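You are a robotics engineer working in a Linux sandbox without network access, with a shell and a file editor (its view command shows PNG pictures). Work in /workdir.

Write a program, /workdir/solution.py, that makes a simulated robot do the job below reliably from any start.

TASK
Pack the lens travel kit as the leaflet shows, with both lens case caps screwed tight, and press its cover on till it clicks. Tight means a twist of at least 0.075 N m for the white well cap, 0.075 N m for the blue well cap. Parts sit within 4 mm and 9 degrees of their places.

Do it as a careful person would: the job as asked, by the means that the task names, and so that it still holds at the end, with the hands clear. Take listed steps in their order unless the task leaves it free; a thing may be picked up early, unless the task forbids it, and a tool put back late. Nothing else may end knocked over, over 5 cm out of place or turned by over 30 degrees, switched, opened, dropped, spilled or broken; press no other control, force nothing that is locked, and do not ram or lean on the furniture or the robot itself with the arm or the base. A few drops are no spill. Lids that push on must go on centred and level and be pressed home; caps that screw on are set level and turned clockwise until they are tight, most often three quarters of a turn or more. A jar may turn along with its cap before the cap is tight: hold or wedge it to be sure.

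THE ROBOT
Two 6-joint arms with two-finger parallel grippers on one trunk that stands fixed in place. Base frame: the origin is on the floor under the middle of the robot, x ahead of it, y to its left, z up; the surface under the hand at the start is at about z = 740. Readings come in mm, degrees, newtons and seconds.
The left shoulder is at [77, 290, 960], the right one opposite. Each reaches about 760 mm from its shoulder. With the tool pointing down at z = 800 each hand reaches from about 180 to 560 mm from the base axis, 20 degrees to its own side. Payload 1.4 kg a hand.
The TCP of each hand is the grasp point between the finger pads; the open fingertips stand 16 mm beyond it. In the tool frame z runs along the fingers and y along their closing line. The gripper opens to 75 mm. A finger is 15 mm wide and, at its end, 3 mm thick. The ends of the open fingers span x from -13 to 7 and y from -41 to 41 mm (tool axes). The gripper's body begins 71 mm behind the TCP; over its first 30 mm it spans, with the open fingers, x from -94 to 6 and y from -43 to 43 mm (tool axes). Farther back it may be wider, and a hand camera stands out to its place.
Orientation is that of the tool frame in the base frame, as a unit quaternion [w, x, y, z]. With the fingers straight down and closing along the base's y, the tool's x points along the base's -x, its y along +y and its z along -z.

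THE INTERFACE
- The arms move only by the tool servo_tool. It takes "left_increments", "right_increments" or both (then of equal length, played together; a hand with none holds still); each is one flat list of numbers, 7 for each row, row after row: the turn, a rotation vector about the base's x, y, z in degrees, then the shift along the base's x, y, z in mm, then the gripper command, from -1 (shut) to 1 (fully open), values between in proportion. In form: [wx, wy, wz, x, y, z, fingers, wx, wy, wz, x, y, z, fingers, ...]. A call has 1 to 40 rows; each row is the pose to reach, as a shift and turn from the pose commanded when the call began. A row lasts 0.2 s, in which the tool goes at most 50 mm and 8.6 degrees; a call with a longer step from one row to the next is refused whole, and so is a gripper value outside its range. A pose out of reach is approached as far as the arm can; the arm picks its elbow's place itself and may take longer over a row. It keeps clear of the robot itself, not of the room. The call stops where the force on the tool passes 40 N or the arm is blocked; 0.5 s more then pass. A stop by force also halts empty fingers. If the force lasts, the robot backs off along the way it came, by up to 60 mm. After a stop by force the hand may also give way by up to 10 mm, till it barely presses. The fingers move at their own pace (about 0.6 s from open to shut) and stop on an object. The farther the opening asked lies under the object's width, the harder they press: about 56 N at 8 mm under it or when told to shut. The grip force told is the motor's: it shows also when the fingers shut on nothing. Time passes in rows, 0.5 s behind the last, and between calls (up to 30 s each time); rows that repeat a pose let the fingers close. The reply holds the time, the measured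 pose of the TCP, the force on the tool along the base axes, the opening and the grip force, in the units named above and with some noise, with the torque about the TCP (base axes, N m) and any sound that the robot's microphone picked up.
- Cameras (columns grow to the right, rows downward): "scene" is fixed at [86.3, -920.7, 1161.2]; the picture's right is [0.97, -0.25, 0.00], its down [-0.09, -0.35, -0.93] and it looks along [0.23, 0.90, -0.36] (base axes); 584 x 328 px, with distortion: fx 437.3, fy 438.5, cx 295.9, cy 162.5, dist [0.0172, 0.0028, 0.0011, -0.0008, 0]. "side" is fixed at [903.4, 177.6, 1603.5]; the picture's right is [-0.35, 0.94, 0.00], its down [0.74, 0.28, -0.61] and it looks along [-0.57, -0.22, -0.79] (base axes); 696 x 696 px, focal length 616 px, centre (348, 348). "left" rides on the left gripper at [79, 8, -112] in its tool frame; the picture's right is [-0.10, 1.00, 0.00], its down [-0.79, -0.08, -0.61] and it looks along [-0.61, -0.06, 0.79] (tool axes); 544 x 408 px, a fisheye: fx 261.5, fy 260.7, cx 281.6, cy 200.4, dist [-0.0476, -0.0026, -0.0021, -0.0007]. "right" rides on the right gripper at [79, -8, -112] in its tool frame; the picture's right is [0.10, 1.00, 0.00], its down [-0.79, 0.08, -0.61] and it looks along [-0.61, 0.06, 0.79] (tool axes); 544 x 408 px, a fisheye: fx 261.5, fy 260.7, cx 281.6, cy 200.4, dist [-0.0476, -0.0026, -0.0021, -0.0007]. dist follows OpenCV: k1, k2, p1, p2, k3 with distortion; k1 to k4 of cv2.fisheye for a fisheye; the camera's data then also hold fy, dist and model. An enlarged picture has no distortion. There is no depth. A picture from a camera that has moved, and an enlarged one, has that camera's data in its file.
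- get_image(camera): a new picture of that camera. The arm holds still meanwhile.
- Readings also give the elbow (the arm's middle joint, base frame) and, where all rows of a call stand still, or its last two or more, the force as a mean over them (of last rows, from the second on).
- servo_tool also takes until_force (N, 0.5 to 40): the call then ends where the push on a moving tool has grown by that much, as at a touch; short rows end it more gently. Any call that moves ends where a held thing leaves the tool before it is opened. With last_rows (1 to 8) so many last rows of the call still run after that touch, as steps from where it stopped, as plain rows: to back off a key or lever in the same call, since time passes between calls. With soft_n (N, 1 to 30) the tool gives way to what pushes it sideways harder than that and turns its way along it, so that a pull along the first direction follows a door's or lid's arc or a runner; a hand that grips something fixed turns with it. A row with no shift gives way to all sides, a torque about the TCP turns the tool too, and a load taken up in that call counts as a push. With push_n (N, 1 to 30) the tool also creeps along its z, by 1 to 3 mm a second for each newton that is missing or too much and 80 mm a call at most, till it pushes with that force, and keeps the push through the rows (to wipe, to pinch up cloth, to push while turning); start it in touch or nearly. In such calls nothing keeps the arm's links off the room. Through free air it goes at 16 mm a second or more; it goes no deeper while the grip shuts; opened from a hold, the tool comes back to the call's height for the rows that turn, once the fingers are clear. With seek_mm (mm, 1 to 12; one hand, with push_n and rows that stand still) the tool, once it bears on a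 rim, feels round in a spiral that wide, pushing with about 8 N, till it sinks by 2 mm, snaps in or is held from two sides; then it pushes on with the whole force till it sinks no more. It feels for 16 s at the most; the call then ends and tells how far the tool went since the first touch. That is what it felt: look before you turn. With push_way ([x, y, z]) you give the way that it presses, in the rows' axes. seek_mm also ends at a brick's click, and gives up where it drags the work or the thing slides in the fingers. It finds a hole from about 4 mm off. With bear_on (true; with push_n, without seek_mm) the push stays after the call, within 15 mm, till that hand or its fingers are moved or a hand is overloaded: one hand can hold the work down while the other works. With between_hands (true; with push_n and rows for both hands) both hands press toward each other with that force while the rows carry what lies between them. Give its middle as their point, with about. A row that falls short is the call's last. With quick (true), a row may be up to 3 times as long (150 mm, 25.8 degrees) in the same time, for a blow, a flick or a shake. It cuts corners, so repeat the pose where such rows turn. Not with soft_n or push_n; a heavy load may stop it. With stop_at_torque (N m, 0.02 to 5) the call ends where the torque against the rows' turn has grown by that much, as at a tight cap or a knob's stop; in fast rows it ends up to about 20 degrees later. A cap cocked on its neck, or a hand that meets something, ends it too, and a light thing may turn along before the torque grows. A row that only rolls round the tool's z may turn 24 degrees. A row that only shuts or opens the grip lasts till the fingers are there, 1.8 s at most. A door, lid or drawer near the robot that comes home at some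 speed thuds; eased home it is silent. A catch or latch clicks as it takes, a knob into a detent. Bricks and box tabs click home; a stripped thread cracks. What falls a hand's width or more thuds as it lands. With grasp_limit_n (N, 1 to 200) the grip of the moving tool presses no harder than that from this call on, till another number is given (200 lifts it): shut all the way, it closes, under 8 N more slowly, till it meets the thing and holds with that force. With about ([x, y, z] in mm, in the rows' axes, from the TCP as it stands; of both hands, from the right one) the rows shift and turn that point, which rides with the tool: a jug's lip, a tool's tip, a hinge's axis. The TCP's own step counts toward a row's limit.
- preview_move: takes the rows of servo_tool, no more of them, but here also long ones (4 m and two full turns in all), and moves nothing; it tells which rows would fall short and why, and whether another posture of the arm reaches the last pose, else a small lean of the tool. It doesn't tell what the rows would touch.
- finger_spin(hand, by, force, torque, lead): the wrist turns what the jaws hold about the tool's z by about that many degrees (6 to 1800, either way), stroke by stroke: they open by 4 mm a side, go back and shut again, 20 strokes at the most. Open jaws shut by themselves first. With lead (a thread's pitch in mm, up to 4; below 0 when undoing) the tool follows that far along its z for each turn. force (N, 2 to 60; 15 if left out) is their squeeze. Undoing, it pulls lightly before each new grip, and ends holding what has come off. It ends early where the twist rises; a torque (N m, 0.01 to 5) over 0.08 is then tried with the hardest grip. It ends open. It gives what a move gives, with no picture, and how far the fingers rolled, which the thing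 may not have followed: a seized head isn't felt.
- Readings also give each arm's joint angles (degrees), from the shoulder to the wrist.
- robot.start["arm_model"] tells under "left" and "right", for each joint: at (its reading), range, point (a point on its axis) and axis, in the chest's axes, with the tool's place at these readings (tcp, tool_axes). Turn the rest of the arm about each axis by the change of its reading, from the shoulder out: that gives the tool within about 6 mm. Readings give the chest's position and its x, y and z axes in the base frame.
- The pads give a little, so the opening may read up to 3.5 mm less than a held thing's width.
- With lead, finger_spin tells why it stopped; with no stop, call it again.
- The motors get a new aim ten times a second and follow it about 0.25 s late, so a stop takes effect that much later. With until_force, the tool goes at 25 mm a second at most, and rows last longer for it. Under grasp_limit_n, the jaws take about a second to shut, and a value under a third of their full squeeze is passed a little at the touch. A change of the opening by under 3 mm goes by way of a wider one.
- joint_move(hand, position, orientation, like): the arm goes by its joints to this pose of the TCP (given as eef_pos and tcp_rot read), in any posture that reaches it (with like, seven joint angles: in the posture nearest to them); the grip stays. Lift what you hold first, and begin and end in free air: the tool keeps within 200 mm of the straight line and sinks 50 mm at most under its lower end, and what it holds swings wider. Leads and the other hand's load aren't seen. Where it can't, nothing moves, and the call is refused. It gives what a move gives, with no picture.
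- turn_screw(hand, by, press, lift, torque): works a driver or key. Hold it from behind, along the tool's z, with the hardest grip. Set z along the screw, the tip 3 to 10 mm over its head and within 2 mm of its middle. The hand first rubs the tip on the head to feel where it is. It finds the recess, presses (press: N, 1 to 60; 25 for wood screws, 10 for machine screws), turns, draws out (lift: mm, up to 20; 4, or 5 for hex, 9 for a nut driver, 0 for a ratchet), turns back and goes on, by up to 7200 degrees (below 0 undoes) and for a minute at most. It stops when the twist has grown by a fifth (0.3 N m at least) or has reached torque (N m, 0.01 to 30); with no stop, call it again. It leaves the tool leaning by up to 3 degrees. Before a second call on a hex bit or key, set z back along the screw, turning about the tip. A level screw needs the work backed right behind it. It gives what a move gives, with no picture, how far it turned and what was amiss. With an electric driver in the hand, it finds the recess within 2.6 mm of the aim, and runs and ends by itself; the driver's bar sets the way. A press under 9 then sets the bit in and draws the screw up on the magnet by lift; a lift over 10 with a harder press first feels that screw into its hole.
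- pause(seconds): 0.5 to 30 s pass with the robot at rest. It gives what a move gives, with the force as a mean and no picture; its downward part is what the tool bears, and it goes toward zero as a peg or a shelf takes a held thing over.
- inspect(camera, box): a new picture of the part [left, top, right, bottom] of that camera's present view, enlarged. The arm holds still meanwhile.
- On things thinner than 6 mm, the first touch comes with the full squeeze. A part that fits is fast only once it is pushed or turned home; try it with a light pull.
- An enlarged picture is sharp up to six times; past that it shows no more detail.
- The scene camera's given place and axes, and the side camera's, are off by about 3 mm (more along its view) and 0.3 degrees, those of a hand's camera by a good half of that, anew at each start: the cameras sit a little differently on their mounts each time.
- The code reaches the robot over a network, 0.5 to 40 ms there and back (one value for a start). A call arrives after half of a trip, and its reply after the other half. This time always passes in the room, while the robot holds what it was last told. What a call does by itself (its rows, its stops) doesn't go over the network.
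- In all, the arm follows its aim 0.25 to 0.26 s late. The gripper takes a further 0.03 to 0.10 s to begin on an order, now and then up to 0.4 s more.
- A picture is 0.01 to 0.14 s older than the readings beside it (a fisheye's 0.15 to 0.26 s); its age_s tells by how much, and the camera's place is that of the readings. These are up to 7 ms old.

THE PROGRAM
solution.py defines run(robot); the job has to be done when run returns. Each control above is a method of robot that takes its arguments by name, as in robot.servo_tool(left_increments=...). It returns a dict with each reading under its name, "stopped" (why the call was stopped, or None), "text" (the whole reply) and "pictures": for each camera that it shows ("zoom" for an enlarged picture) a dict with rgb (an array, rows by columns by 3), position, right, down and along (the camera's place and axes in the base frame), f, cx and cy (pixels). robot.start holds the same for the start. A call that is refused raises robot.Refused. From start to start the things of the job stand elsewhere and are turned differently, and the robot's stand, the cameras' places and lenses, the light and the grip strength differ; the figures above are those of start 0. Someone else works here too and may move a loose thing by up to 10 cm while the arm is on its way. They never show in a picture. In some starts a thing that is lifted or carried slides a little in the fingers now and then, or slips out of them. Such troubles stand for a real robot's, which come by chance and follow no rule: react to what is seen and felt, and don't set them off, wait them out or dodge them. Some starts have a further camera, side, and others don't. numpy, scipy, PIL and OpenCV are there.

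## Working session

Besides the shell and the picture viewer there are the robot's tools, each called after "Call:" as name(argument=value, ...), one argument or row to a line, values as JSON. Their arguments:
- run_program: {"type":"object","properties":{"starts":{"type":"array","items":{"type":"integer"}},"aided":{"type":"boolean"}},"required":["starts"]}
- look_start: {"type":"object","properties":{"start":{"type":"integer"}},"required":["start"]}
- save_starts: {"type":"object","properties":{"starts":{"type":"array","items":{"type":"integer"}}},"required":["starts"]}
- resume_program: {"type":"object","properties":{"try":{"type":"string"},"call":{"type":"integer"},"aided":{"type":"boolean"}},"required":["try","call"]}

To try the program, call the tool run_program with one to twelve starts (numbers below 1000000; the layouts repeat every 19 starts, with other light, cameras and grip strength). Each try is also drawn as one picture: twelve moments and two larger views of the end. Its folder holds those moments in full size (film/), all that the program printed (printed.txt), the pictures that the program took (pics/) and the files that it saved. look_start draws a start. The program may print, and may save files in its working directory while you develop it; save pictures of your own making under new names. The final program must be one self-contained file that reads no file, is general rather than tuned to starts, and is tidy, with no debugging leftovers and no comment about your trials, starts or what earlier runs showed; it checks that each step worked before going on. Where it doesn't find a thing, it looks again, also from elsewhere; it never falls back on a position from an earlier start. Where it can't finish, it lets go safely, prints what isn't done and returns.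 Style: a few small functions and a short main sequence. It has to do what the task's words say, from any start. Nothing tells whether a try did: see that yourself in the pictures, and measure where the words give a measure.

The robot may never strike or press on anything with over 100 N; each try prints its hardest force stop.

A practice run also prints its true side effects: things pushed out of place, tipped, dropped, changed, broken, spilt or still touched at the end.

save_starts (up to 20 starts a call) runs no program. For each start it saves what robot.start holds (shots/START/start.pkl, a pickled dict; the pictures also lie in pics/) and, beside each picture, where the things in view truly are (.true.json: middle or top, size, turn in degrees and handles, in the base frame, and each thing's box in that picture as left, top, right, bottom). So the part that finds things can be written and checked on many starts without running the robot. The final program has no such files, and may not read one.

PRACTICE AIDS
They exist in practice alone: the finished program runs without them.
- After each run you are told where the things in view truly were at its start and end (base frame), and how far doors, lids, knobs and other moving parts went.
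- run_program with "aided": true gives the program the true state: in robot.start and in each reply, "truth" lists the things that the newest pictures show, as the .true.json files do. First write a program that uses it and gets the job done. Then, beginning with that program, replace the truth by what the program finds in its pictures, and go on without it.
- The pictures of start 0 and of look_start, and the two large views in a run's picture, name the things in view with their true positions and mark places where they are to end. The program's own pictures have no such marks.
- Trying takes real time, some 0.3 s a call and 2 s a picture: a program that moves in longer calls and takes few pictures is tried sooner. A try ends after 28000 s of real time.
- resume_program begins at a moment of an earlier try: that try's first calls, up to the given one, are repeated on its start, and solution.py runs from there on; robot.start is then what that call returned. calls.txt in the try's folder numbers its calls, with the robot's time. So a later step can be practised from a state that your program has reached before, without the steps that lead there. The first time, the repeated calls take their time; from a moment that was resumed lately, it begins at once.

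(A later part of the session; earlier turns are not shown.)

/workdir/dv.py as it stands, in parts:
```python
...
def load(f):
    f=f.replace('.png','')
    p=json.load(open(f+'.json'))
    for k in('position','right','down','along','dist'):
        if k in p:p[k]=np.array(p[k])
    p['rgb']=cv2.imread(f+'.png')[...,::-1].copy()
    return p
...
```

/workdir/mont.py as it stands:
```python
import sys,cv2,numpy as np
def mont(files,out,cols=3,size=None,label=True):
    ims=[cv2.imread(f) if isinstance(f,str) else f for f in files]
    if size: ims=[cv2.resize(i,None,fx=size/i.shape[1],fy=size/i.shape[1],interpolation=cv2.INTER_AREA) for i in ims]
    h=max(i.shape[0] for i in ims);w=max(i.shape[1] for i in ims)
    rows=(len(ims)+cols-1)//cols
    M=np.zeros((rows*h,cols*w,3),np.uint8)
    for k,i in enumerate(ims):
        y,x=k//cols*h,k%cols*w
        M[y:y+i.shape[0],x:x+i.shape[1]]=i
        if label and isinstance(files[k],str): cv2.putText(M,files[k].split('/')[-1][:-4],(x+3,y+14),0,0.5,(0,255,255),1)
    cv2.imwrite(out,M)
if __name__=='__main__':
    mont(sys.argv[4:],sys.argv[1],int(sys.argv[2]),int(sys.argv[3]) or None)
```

Call:
run_program(
  starts=[2,4,5,9,11,13,14,16],
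  aided=true,
)

```text
start 2: the program ran to its end; ended at 37 s after 45 calls; force stops 0; side effects: none; picture: runs/009_start2/film.png
truly, at the start (base frame, mm): travel kit base middle [496.0, -59.0, 752.0], turned -81.0 degrees; blue lens blister middle [412.0, 346.0, 769.0], turned -93.0 degrees; purple lens blister middle [409.0, 303.0, 769.0], turned -93.0 degrees; purple lens blister middle [407.0, 259.0, 769.0], turned -93.0 degrees; blue lens blister middle [402.0, 171.0, 769.0], turned -93.0 degrees; purple lens blister middle [360.0, 349.0, 769.0], turned -93.0 degrees; blue lens blister middle [357.0, 305.0, 769.0], turned -93.0 degrees; blue lens blister middle [352.0, 218.0, 769.0], turned -93.0 degrees; purple lens blister middle [350.0, 174.0, 769.0], turned -93.0 degrees; sealed solution bottle middle [685.0, -292.0, 775.0], turned 96.0 degrees; sealed saline bottle middle [485.0, -544.0, 775.0], turned -62.0 degrees; sealed cleaner bottle middle [744.0, -383.0, 775.0], turned -134.0 degrees; sealed drops bottle middle [472.0, -262.0, 774.0], turned 147.0 degrees; tweezers tube middle [515.0, -333.0, 779.0], turned -90.0 degrees; lens wand middle [515.0, -398.0, 774.0], turned -90.0 degrees; pocket mirror middle [515.0, -253.0, 778.0], turned -90.0 degrees
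truly, at the end (base frame, mm): travel kit base middle [496.0, -59.0, 752.0], turned -81.0 degrees; blue lens blister middle [412.0, 346.0, 769.0], turned -93.0 degrees; purple lens blister middle [409.0, 303.0, 769.0], turned -93.0 degrees; purple lens blister middle [407.0, 259.0, 769.0], turned -93.0 degrees; blue lens blister middle [402.0, 171.0, 769.0], turned -93.0 degrees; purple lens blister middle [360.0, 349.0, 769.0], turned -93.0 degrees; blue lens blister middle [357.0, 305.0, 769.0], turned -93.0 degrees; blue lens blister middle [352.0, 218.0, 769.0], turned -93.0 degrees; purple lens blister middle [350.0, 174.0, 769.0], turned -93.0 degrees; sealed solution bottle middle [685.0, -292.0, 775.0], turned 96.0 degrees; sealed saline bottle middle [485.0, -544.0, 775.0], turned -62.0 degrees; sealed cleaner bottle middle [744.0, -383.0, 775.0], turned -134.0 degrees; sealed drops bottle middle [472.0, -262.0, 774.0], turned 147.0 degrees; tweezers tube middle [515.0, -333.0, 779.0], turned -90.0 degrees; lens wand middle [515.0, -398.0, 774.0], turned -90.0 degrees; pocket mirror middle [515.0, -253.0, 778.0], turned -90.0 degrees

start 4: the program ran to its end; ended at 37 s after 44 calls; force stops 0; side effects: none; picture: runs/009_start4/film.png
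truly, at the start (base frame, mm): travel kit base middle [428.0, 110.0, 752.0], turned 23.0 degrees; blue lens blister middle [395.0, 452.0, 769.0], turned -87.0 degrees; purple lens blister middle [397.0, 408.0, 769.0], turned -87.0 degrees; purple lens blister middle [400.0, 364.0, 769.0], turned -87.0 degrees; blue lens blister middle [404.0, 276.0, 769.0], turned -87.0 degrees; purple lens blister middle [343.0, 449.0, 769.0], turned -87.0 degrees; blue lens blister middle [345.0, 405.0, 769.0], turned -87.0 degrees; blue lens blister middle [350.0, 318.0, 769.0], turned -87.0 degrees; purple lens blister middle [352.0, 274.0, 769.0], turned -87.0 degrees; sealed solution bottle middle [404.0, -55.0, 775.0], turned 56.0 degrees; sealed saline bottle middle [605.0, -175.0, 779.0], turned -105.0 degrees; sealed cleaner bottle middle [391.0, -304.0, 779.0], turned -38.0 degrees; sealed drops bottle middle [517.0, -360.0, 770.0], turned 97.0 degrees; tweezers tube middle [515.0, -233.0, 779.0], turned -90.0 degrees; lens wand middle [515.0, -298.0, 774.0], turned -90.0 degrees; pocket mirror middle [515.0, -153.0, 778.0], turned -90.0 degrees
truly, at the end (base frame, mm): travel kit base middle [428.0, 110.0, 752.0], turned 23.0 degrees; blue lens blister middle [395.0, 452.0, 769.0], turned -87.0 degrees; purple lens blister middle [397.0, 408.0, 769.0], turned -87.0 degrees; purple lens blister middle [400.0, 364.0, 769.0], turned -87.0 degrees; blue lens blister middle [404.0, 276.0, 769.0], turned -87.0 degrees; purple lens blister middle [343.0, 449.0, 769.0], turned -87.0 degrees; blue lens blister middle [345.0, 405.0, 769.0], turned -87.0 degrees; blue lens blister middle [350.0, 318.0, 769.0], turned -87.0 degrees; purple lens blister middle [352.0, 274.0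, 769.0], turned -87.0 degrees; sealed solution bottle middle [404.0, -55.0, 775.0], turned 56.0 degrees; sealed saline bottle middle [605.0, -175.0, 779.0], turned -105.0 degrees; sealed cleaner bottle middle [391.0, -304.0, 779.0], turned -38.0 degrees; sealed drops bottle middle [517.0, -360.0, 770.0], turned 97.0 degrees; tweezers tube middle [515.0, -233.0, 779.0], turned -90.0 degrees; lens wand middle [515.0, -298.0, 774.0], turned -90.0 degrees; pocket mirror middle [515.0, -153.0, 778.0], turned -90.0 degrees

start 5: the program ran to its end; ended at 39 s after 42 calls; force stops 0; side effects: none; picture: runs/009_start5/film.png
truly, at the start (base frame, mm): travel kit base middle [353.0, -58.0, 752.0], turned 6.0 degrees; blue lens blister middle [307.0, 300.0, 769.0], turned -93.0 degrees; purple lens blister middle [305.0, 256.0, 769.0], turned -93.0 degrees; purple lens blister middle [302.0, 212.0, 769.0], turned -93.0 degrees; blue lens blister middle [298.0, 124.0, 769.0], turned -93.0 degrees; purple lens blister middle [255.0, 303.0, 769.0], turned -93.0 degrees; blue lens blister middle [253.0, 259.0, 769.0], turned -93.0 degrees; blue lens blister middle [248.0, 171.0, 769.0], turned -93.0 degrees; purple lens blister middle [246.0, 127.0, 769.0], turned -93.0 degrees; sealed solution bottle middle [232.0, -303.0, 779.0], turned -49.0 degrees; sealed saline bottle middle [252.0, -192.0, 775.0], turned 86.0 degrees; sealed cleaner bottle middle [643.0, -499.0, 775.0], turned 108.0 degrees; sealed drops bottle middle [584.0, -398.0, 770.0], turned 73.0 degrees; tweezers tube middle [415.0, -383.0, 779.0], turned -90.0 degrees; lens wand middle [415.0, -448.0, 774.0], turned -90.0 degrees; pocket mirror middle [415.0, -303.0, 778.0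], turned -90.0 degrees
truly, at the end (base frame, mm): travel kit base middle [353.0, -58.0, 752.0], turned 6.0 degrees; blue lens blister middle [307.0, 300.0, 769.0], turned -93.0 degrees; purple lens blister middle [305.0, 256.0, 769.0], turned -93.0 degrees; purple lens blister middle [302.0, 212.0, 769.0], turned -93.0 degrees; blue lens blister middle [298.0, 124.0, 769.0], turned -93.0 degrees; purple lens blister middle [255.0, 303.0, 769.0], turned -93.0 degrees; blue lens blister middle [253.0, 259.0, 769.0], turned -93.0 degrees; blue lens blister middle [248.0, 171.0, 769.0], turned -93.0 degrees; purple lens blister middle [246.0, 127.0, 769.0], turned -93.0 degrees; sealed solution bottle middle [232.0, -303.0, 779.0], turned -49.0 degrees; sealed saline bottle middle [252.0, -192.0, 775.0], turned 86.0 degrees; sealed cleaner bottle middle [643.0, -499.0, 775.0], turned 108.0 degrees; sealed drops bottle middle [584.0, -398.0, 770.0], turned 73.0 degrees; tweezers tube middle [415.0, -383.0, 779.0], turned -90.0 degrees; lens wand middle [415.0, -448.0, 774.0], turned -90.0 degrees; pocket mirror middle [415.0, -303.0, 778.0], turned -90.0 degrees

start 9: the program ran to its end; ended at 39 s after 45 calls; force stops 0; side effects: none; picture: runs/009_start9/film.png
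truly, at the start (base frame, mm): travel kit base middle [473.0, -55.0, 752.0], turned -169.0 degrees; blue lens blister middle [400.0, 304.0, 769.0], turned -92.0 degrees; purple lens blister middle [398.0, 260.0, 769.0], turned -92.0 degrees; purple lens blister middle [397.0, 216.0, 769.0], turned -92.0 degrees; blue lens blister middle [394.0, 128.0, 769.0], turned -92.0 degrees; purple lens blister middle [348.0, 306.0, 769.0], turned -92.0 degrees; blue lens blister middle [347.0, 262.0, 769.0], turned -92.0 degrees; blue lens blister middle [343.0, 174.0, 769.0], turned -92.0 degrees; purple lens blister middle [342.0, 130.0, 769.0], turned -92.0 degrees; sealed solution bottle middle [594.0, -522.0, 775.0], turned 53.0 degrees; sealed saline bottle middle [312.0, -20.0, 775.0], turned 87.0 degrees; sealed cleaner bottle middle [738.0, -477.0, 775.0], turned 109.0 degrees; sealed drops bottle middle [488.0, -203.0, 770.0], turned 101.0 degrees; tweezers tube middle [515.0, -383.0, 779.0], turned -90.0 degrees; lens wand middle [515.0, -448.0, 774.0], turned -90.0 degrees; pocket mirror middle [515.0, -303.0, 778.0], turned -90.0 degrees
truly, at the end (base frame, mm): travel kit base middle [473.0, -55.0, 752.0], turned -169.0 degrees; blue lens blister middle [400.0, 304.0, 769.0], turned -92.0 degrees; purple lens blister middle [398.0, 260.0, 769.0], turned -92.0 degrees; purple lens blister middle [397.0, 216.0, 769.0], turned -92.0 degrees; blue lens blister middle [394.0, 128.0, 769.0], turned -92.0 degrees; purple lens blister middle [348.0, 306.0, 769.0], turned -92.0 degrees; blue lens blister middle [347.0, 262.0, 769.0], turned -92.0 degrees; blue lens blister middle [343.0, 174.0, 769.0], turned -92.0 degrees; purple lens blister middle [342.0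, 130.0, 769.0], turned -92.0 degrees; sealed solution bottle middle [594.0, -522.0, 775.0], turned 53.0 degrees; sealed saline bottle middle [312.0, -20.0, 775.0], turned 87.0 degrees; sealed cleaner bottle middle [738.0, -477.0, 775.0], turned 109.0 degrees; sealed drops bottle middle [488.0, -203.0, 770.0], turned 101.0 degrees; tweezers tube middle [515.0, -383.0, 779.0], turned -90.0 degrees; lens wand middle [515.0, -448.0, 774.0], turned -90.0 degrees; pocket mirror middle [515.0, -303.0, 778.0], turned -90.0 degrees

start 11: the program ran to its end; ended at 37 s after 44 calls; force stops 0; side effects: none; picture: runs/009_start11/film.png
truly, at the start (base frame, mm): travel kit base middle [388.0, 41.0, 752.0], turned 103.0 degrees; blue lens blister middle [307.0, 426.0, 769.0], turned -89.0 degrees; purple lens blister middle [308.0, 382.0, 769.0], turned -89.0 degrees; purple lens blister middle [309.0, 338.0, 769.0], turned -89.0 degrees; blue lens blister middle [311.0, 250.0, 769.0], turned -89.0 degrees; purple lens blister middle [255.0, 424.0, 769.0], turned -89.0 degrees; blue lens blister middle [256.0, 380.0, 769.0], turned -89.0 degrees; blue lens blister middle [258.0, 293.0, 769.0], turned -89.0 degrees; purple lens blister middle [259.0, 249.0, 769.0], turned -89.0 degrees; sealed solution bottle middle [623.0, -217.0, 775.0], turned -49.0 degrees; sealed saline bottle middle [464.0, -409.0, 775.0], turned -164.0 degrees; sealed cleaner bottle middle [329.0, -131.0, 779.0], turned 26.0 degrees; sealed drops bottle middle [313.0, -286.0, 774.0], turned 44.0 degrees; tweezers tube middle [415.0, -233.0, 779.0], turned -90.0 degrees; lens wand middle [415.0, -298.0, 774.0], turned -90.0 degrees; pocket mirror middle [415.0, -153.0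, 778.0], turned -90.0 degrees
truly, at the end (base frame, mm): travel kit base middle [388.0, 41.0, 752.0], turned 103.0 degrees; blue lens blister middle [307.0, 426.0, 769.0], turned -89.0 degrees; purple lens blister middle [308.0, 382.0, 769.0], turned -89.0 degrees; purple lens blister middle [309.0, 338.0, 769.0], turned -89.0 degrees; blue lens blister middle [311.0, 250.0, 769.0], turned -89.0 degrees; purple lens blister middle [255.0, 424.0, 769.0], turned -89.0 degrees; blue lens blister middle [256.0, 380.0, 769.0], turned -89.0 degrees; blue lens blister middle [258.0, 293.0, 769.0], turned -89.0 degrees; purple lens blister middle [259.0, 249.0, 769.0], turned -89.0 degrees; sealed solution bottle middle [623.0, -217.0, 775.0], turned -49.0 degrees; sealed saline bottle middle [464.0, -409.0, 775.0], turned -164.0 degrees; sealed cleaner bottle middle [329.0, -131.0, 779.0], turned 26.0 degrees; sealed drops bottle middle [313.0, -286.0, 774.0], turned 44.0 degrees; tweezers tube middle [415.0, -233.0, 779.0], turned -90.0 degrees; lens wand middle [415.0, -298.0, 774.0], turned -90.0 degrees; pocket mirror middle [415.0, -153.0, 778.0], turned -90.0 degrees

start 13: the program ran to its end; ended at 37 s after 45 calls; force stops 0; side effects: none; picture: runs/009_start13/film.png
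truly, at the start (base frame, mm): travel kit base middle [540.0, -18.0, 752.0], turned 168.0 degrees; blue lens blister middle [463.0, 335.0, 769.0], turned -90.0 degrees; purple lens blister middle [463.0, 291.0, 769.0], turned -90.0 degrees; purple lens blister middle [463.0, 247.0, 769.0], turned -90.0 degrees; blue lens blister middle [463.0, 159.0, 769.0], turned -90.0 degrees; purple lens blister middle [411.0, 335.0, 769.0], turned -90.0 degrees; blue lens blister middle [411.0, 291.0, 769.0], turned -90.0 degrees; blue lens blister middle [411.0, 203.0, 769.0], turned -90.0 degrees; purple lens blister middle [411.0, 159.0, 769.0], turned -90.0 degrees; sealed solution bottle middle [601.0, -317.0, 779.0], turned 38.0 degrees; sealed saline bottle middle [422.0, -341.0, 779.0], turned -55.0 degrees; sealed cleaner bottle middle [728.0, -350.0, 775.0], turned 53.0 degrees; sealed drops bottle middle [430.0, -154.0, 770.0], turned -66.0 degrees; tweezers tube middle [538.0, -351.0, 779.0], turned -88.0 degrees; lens wand middle [541.0, -416.0, 774.0], turned -88.0 degrees; pocket mirror middle [536.0, -271.0, 778.0], turned -88.0 degrees
truly, at the end (base frame, mm): travel kit base middle [540.0, -18.0, 752.0], turned 168.0 degrees; blue lens blister middle [463.0, 335.0, 769.0], turned -90.0 degrees; purple lens blister middle [463.0, 291.0, 769.0], turned -90.0 degrees; purple lens blister middle [463.0, 247.0, 769.0], turned -90.0 degrees; blue lens blister middle [463.0, 159.0, 769.0], turned -90.0 degrees; purple lens blister middle [411.0, 335.0, 769.0], turned -90.0 degrees; blue lens blister middle [411.0, 291.0, 769.0], turned -90.0 degrees; blue lens blister middle [411.0, 203.0, 769.0], turned -90.0 degrees; purple lens blister middle [411.0,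 159.0, 769.0], turned -90.0 degrees; sealed solution bottle middle [601.0, -317.0, 779.0], turned 38.0 degrees; sealed saline bottle middle [422.0, -341.0, 779.0], turned -55.0 degrees; sealed cleaner bottle middle [728.0, -350.0, 775.0], turned 53.0 degrees; sealed drops bottle middle [430.0, -154.0, 770.0], turned -66.0 degrees; tweezers tube middle [538.0, -351.0, 779.0], turned -88.0 degrees; lens wand middle [541.0, -416.0, 774.0], turned -88.0 degrees; pocket mirror middle [536.0, -271.0, 778.0], turned -88.0 degrees

start 14: the program ran to its end; ended at 36 s after 42 calls; force stops 0; side effects: none; picture: runs/009_start14/film.png
truly, at the start (base frame, mm): travel kit base middle [317.0, 102.0, 752.0], turned -68.0 degrees; blue lens blister middle [299.0, 479.0, 769.0], turned -86.0 degrees; purple lens blister middle [302.0, 435.0, 769.0], turned -86.0 degrees; purple lens blister middle [304.0, 391.0, 769.0], turned -86.0 degrees; blue lens blister middle [310.0, 303.0, 769.0], turned -86.0 degrees; purple lens blister middle [247.0, 475.0, 769.0], turned -86.0 degrees; blue lens blister middle [250.0, 431.0, 769.0], turned -86.0 degrees; blue lens blister middle [255.0, 344.0, 769.0], turned -86.0 degrees; purple lens blister middle [258.0, 300.0, 769.0], turned -86.0 degrees; sealed solution bottle middle [518.0, -359.0, 775.0], turned 18.0 degrees; sealed saline bottle middle [473.0, 35.0, 775.0], turned -32.0 degrees; sealed cleaner bottle middle [313.0, -220.0, 779.0], turned 113.0 degrees; sealed drops bottle middle [480.0, -70.0, 774.0], turned -13.0 degrees; tweezers tube middle [415.0, -183.0, 779.0], turned -90.0 degrees; lens wand middle [415.0, -248.0, 774.0], turned -90.0 degrees; pocket mirror middle [415.0, -103.0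, 778.0], turned -90.0 degrees
truly, at the end (base frame, mm): travel kit base middle [317.0, 102.0, 752.0], turned -68.0 degrees; blue lens blister middle [299.0, 479.0, 769.0], turned -86.0 degrees; purple lens blister middle [302.0, 435.0, 769.0], turned -86.0 degrees; purple lens blister middle [304.0, 391.0, 769.0], turned -86.0 degrees; blue lens blister middle [310.0, 303.0, 769.0], turned -86.0 degrees; purple lens blister middle [247.0, 475.0, 769.0], turned -86.0 degrees; blue lens blister middle [250.0, 431.0, 769.0], turned -86.0 degrees; blue lens blister middle [255.0, 344.0, 769.0], turned -86.0 degrees; purple lens blister middle [258.0, 300.0, 769.0], turned -86.0 degrees; sealed solution bottle middle [518.0, -359.0, 775.0], turned 18.0 degrees; sealed saline bottle middle [473.0, 35.0, 775.0], turned -32.0 degrees; sealed cleaner bottle middle [313.0, -220.0, 779.0], turned 113.0 degrees; sealed drops bottle middle [480.0, -70.0, 774.0], turned -13.0 degrees; tweezers tube middle [415.0, -183.0, 779.0], turned -90.0 degrees; lens wand middle [415.0, -248.0, 774.0], turned -90.0 degrees; pocket mirror middle [415.0, -103.0, 778.0], turned -90.0 degrees

start 16: the program ran to its end; ended at 38 s after 42 calls; force stops 0; side effects: none; picture: runs/009_start16/film.png
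truly, at the start (base frame, mm): travel kit base middle [313.0, 69.0, 752.0], turned -70.0 degrees; blue lens blister middle [306.0, 440.0, 769.0], turned -89.0 degrees; purple lens blister middle [307.0, 396.0, 769.0], turned -89.0 degrees; purple lens blister middle [308.0, 352.0, 769.0], turned -89.0 degrees; blue lens blister middle [310.0, 264.0, 769.0], turned -89.0 degrees; purple lens blister middle [254.0, 439.0, 769.0], turned -89.0 degrees; blue lens blister middle [255.0, 395.0, 769.0], turned -89.0 degrees; blue lens blister middle [257.0, 307.0, 769.0], turned -89.0 degrees; purple lens blister middle [258.0, 263.0, 769.0], turned -89.0 degrees; sealed solution bottle middle [492.0, -17.0, 775.0], turned -10.0 degrees; sealed saline bottle middle [500.0, -172.0, 779.0], turned 98.0 degrees; sealed cleaner bottle middle [456.0, -296.0, 779.0], turned 83.0 degrees; sealed drops bottle middle [437.0, -397.0, 770.0], turned 148.0 degrees; tweezers tube middle [415.0, -233.0, 779.0], turned -90.0 degrees; lens wand middle [415.0, -298.0, 774.0], turned -90.0 degrees; pocket mirror middle [415.0, -153.0, 778.0], turned -90.0 degrees
truly, at the end (base frame, mm): travel kit base middle [313.0, 69.0, 752.0], turned -70.0 degrees; blue lens blister middle [306.0, 440.0, 769.0], turned -89.0 degrees; purple lens blister middle [307.0, 396.0, 769.0], turned -89.0 degrees; purple lens blister middle [308.0, 352.0, 769.0], turned -89.0 degrees; blue lens blister middle [310.0, 264.0, 769.0], turned -89.0 degrees; purple lens blister middle [254.0, 439.0, 769.0], turned -89.0 degrees; blue lens blister middle [255.0, 395.0, 769.0], turned -89.0 degrees; blue lens blister middle [257.0, 307.0, 769.0], turned -89.0 degrees; purple lens blister middle [258.0, 263.0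, 769.0], turned -89.0 degrees; sealed solution bottle middle [492.0, -17.0, 775.0], turned -10.0 degrees; sealed saline bottle middle [500.0, -172.0, 779.0], turned 98.0 degrees; sealed cleaner bottle middle [456.0, -296.0, 779.0], turned 83.0 degrees; sealed drops bottle middle [437.0, -397.0, 770.0], turned 148.0 degrees; tweezers tube middle [415.0, -233.0, 779.0], turned -90.0 degrees; lens wand middle [415.0, -298.0, 774.0], turned -90.0 degrees; pocket mirror middle [415.0, -153.0, 778.0], turned -90.0 degrees
```

```bash
cd /workdir; python3 -c "
from dv import *
from mont import mont
L=pickle.load(open('runs/009_start11/log.pkl','rb'))
print([(l[2]['f'],l[2]['cy'],l[3] and l[3]['f']) for l in L])
mont([l[2]['rgb'][...,::-1] for l in L],'tmp/a.png',4,440)
"
```

```text
[(269.4, 474.0, 588.2), (269.4, 474.0, 658.4), (269.4, 474.0, 289.7), (269.4, 474.0, 516.4), (269.4, 474.0, None), (269.4, 474.0, 809.8), (269.4, 474.0, 689.8), (269.4, 474.0, 355.5), (269.4, 474.0, None), (269.4, 474.0, None), (269.4, 474.0, None)]
```

```bash
cd /workdir && ls -la . src runs | head -80
```

```text
.:
total 100
drwxr-xr-x  8 agent agent 4096 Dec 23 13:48 .
drwxr-xr-x 22 root  root  4096 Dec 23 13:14 ..
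-rw-r--r--  1 agent agent 1042 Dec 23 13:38 a1.py
-rw-r--r--  1 agent agent 2173 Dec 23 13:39 a2.py
-rw-r--r--  1 agent agent  587 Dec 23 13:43 a3.py
-rw-r--r--  1 agent agent 1043 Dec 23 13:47 a4.py
-rw-r--r--  1 agent agent 2289 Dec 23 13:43 dv.py
-rw-r--r--  1 agent agent 1249 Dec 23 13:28 e1.py
-rw-r--r--  1 agent agent  954 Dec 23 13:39 e2.py
-rw-r--r--  1 agent agent 1563 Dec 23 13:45 e3.py
-rw-r--r--  1 agent agent 1294 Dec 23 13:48 e4.py
-rw-r--r--  1 agent agent 3847 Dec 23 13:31 lib0.py
-rw-r--r--  1 agent agent  588 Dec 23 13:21 lst.py
-rw-r--r--  1 agent agent  755 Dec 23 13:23 mont.py
drwxr-xr-x  2 agent agent 4096 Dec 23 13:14 pics
drwxr-xr-x 18 agent agent 4096 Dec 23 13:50 runs
drwxr-xr-x 30 agent agent 4096 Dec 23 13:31 shots
-rw-r--r--  1 agent agent 5130 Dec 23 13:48 solution.py
drwxr-xr-x  2 agent agent 4096 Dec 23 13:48 src
drwxr-xr-x  3 agent agent 4096 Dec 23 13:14 start0
drwxr-xr-x  2 agent agent 4096 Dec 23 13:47 tmp
-rw-r--r--  1 agent agent 4446 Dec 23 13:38 vis0.py

runs:
total 72
drwxr-xr-x 18 agent agent 4096 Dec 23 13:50 .
drwxr-xr-x  8 agent agent 4096 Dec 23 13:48 ..
drwxr-xr-x  4 agent agent 4096 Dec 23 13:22 002_start1
drwxr-xr-x  4 agent agent 4096 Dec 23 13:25 003_start0
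drwxr-xr-x  4 agent agent 4096 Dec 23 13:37 005_start0
drwxr-xr-x  4 agent agent 4096 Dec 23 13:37 005_start3
drwxr-xr-x  4 agent agent 4096 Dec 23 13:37 005_start6
drwxr-xr-x  4 agent agent 4096 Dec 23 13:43 006_start0
drwxr-xr-x  4 agent agent 4096 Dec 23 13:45 007_start0
drwxr-xr-x  4 agent agent 4096 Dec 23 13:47 008_start0
drwxr-xr-x  4 agent agent 4096 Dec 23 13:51 009_start11
drwxr-xr-x  4 agent agent 4096 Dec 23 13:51 009_start13
drwxr-xr-x  4 agent agent 4096 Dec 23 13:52 009_start14
drwxr-xr-x  4 agent agent 4096 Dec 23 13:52 009_start16
drwxr-xr-x  4 agent agent 4096 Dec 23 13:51 009_start2
drwxr-xr-x  4 agent agent 4096 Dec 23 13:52 009_start4
drwxr-xr-x  4 agent agent 4096 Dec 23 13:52 009_start5
drwxr-xr-x  4 agent agent 4096 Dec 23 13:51 009_start9

src:
total 12
drwxr-xr-x 2 agent agent 4096 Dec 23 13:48 .
drwxr-xr-x 8 agent agent 4096 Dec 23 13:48 ..
-rw-r--r-- 1 agent agent 3924 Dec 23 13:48 p1_geom.py
```

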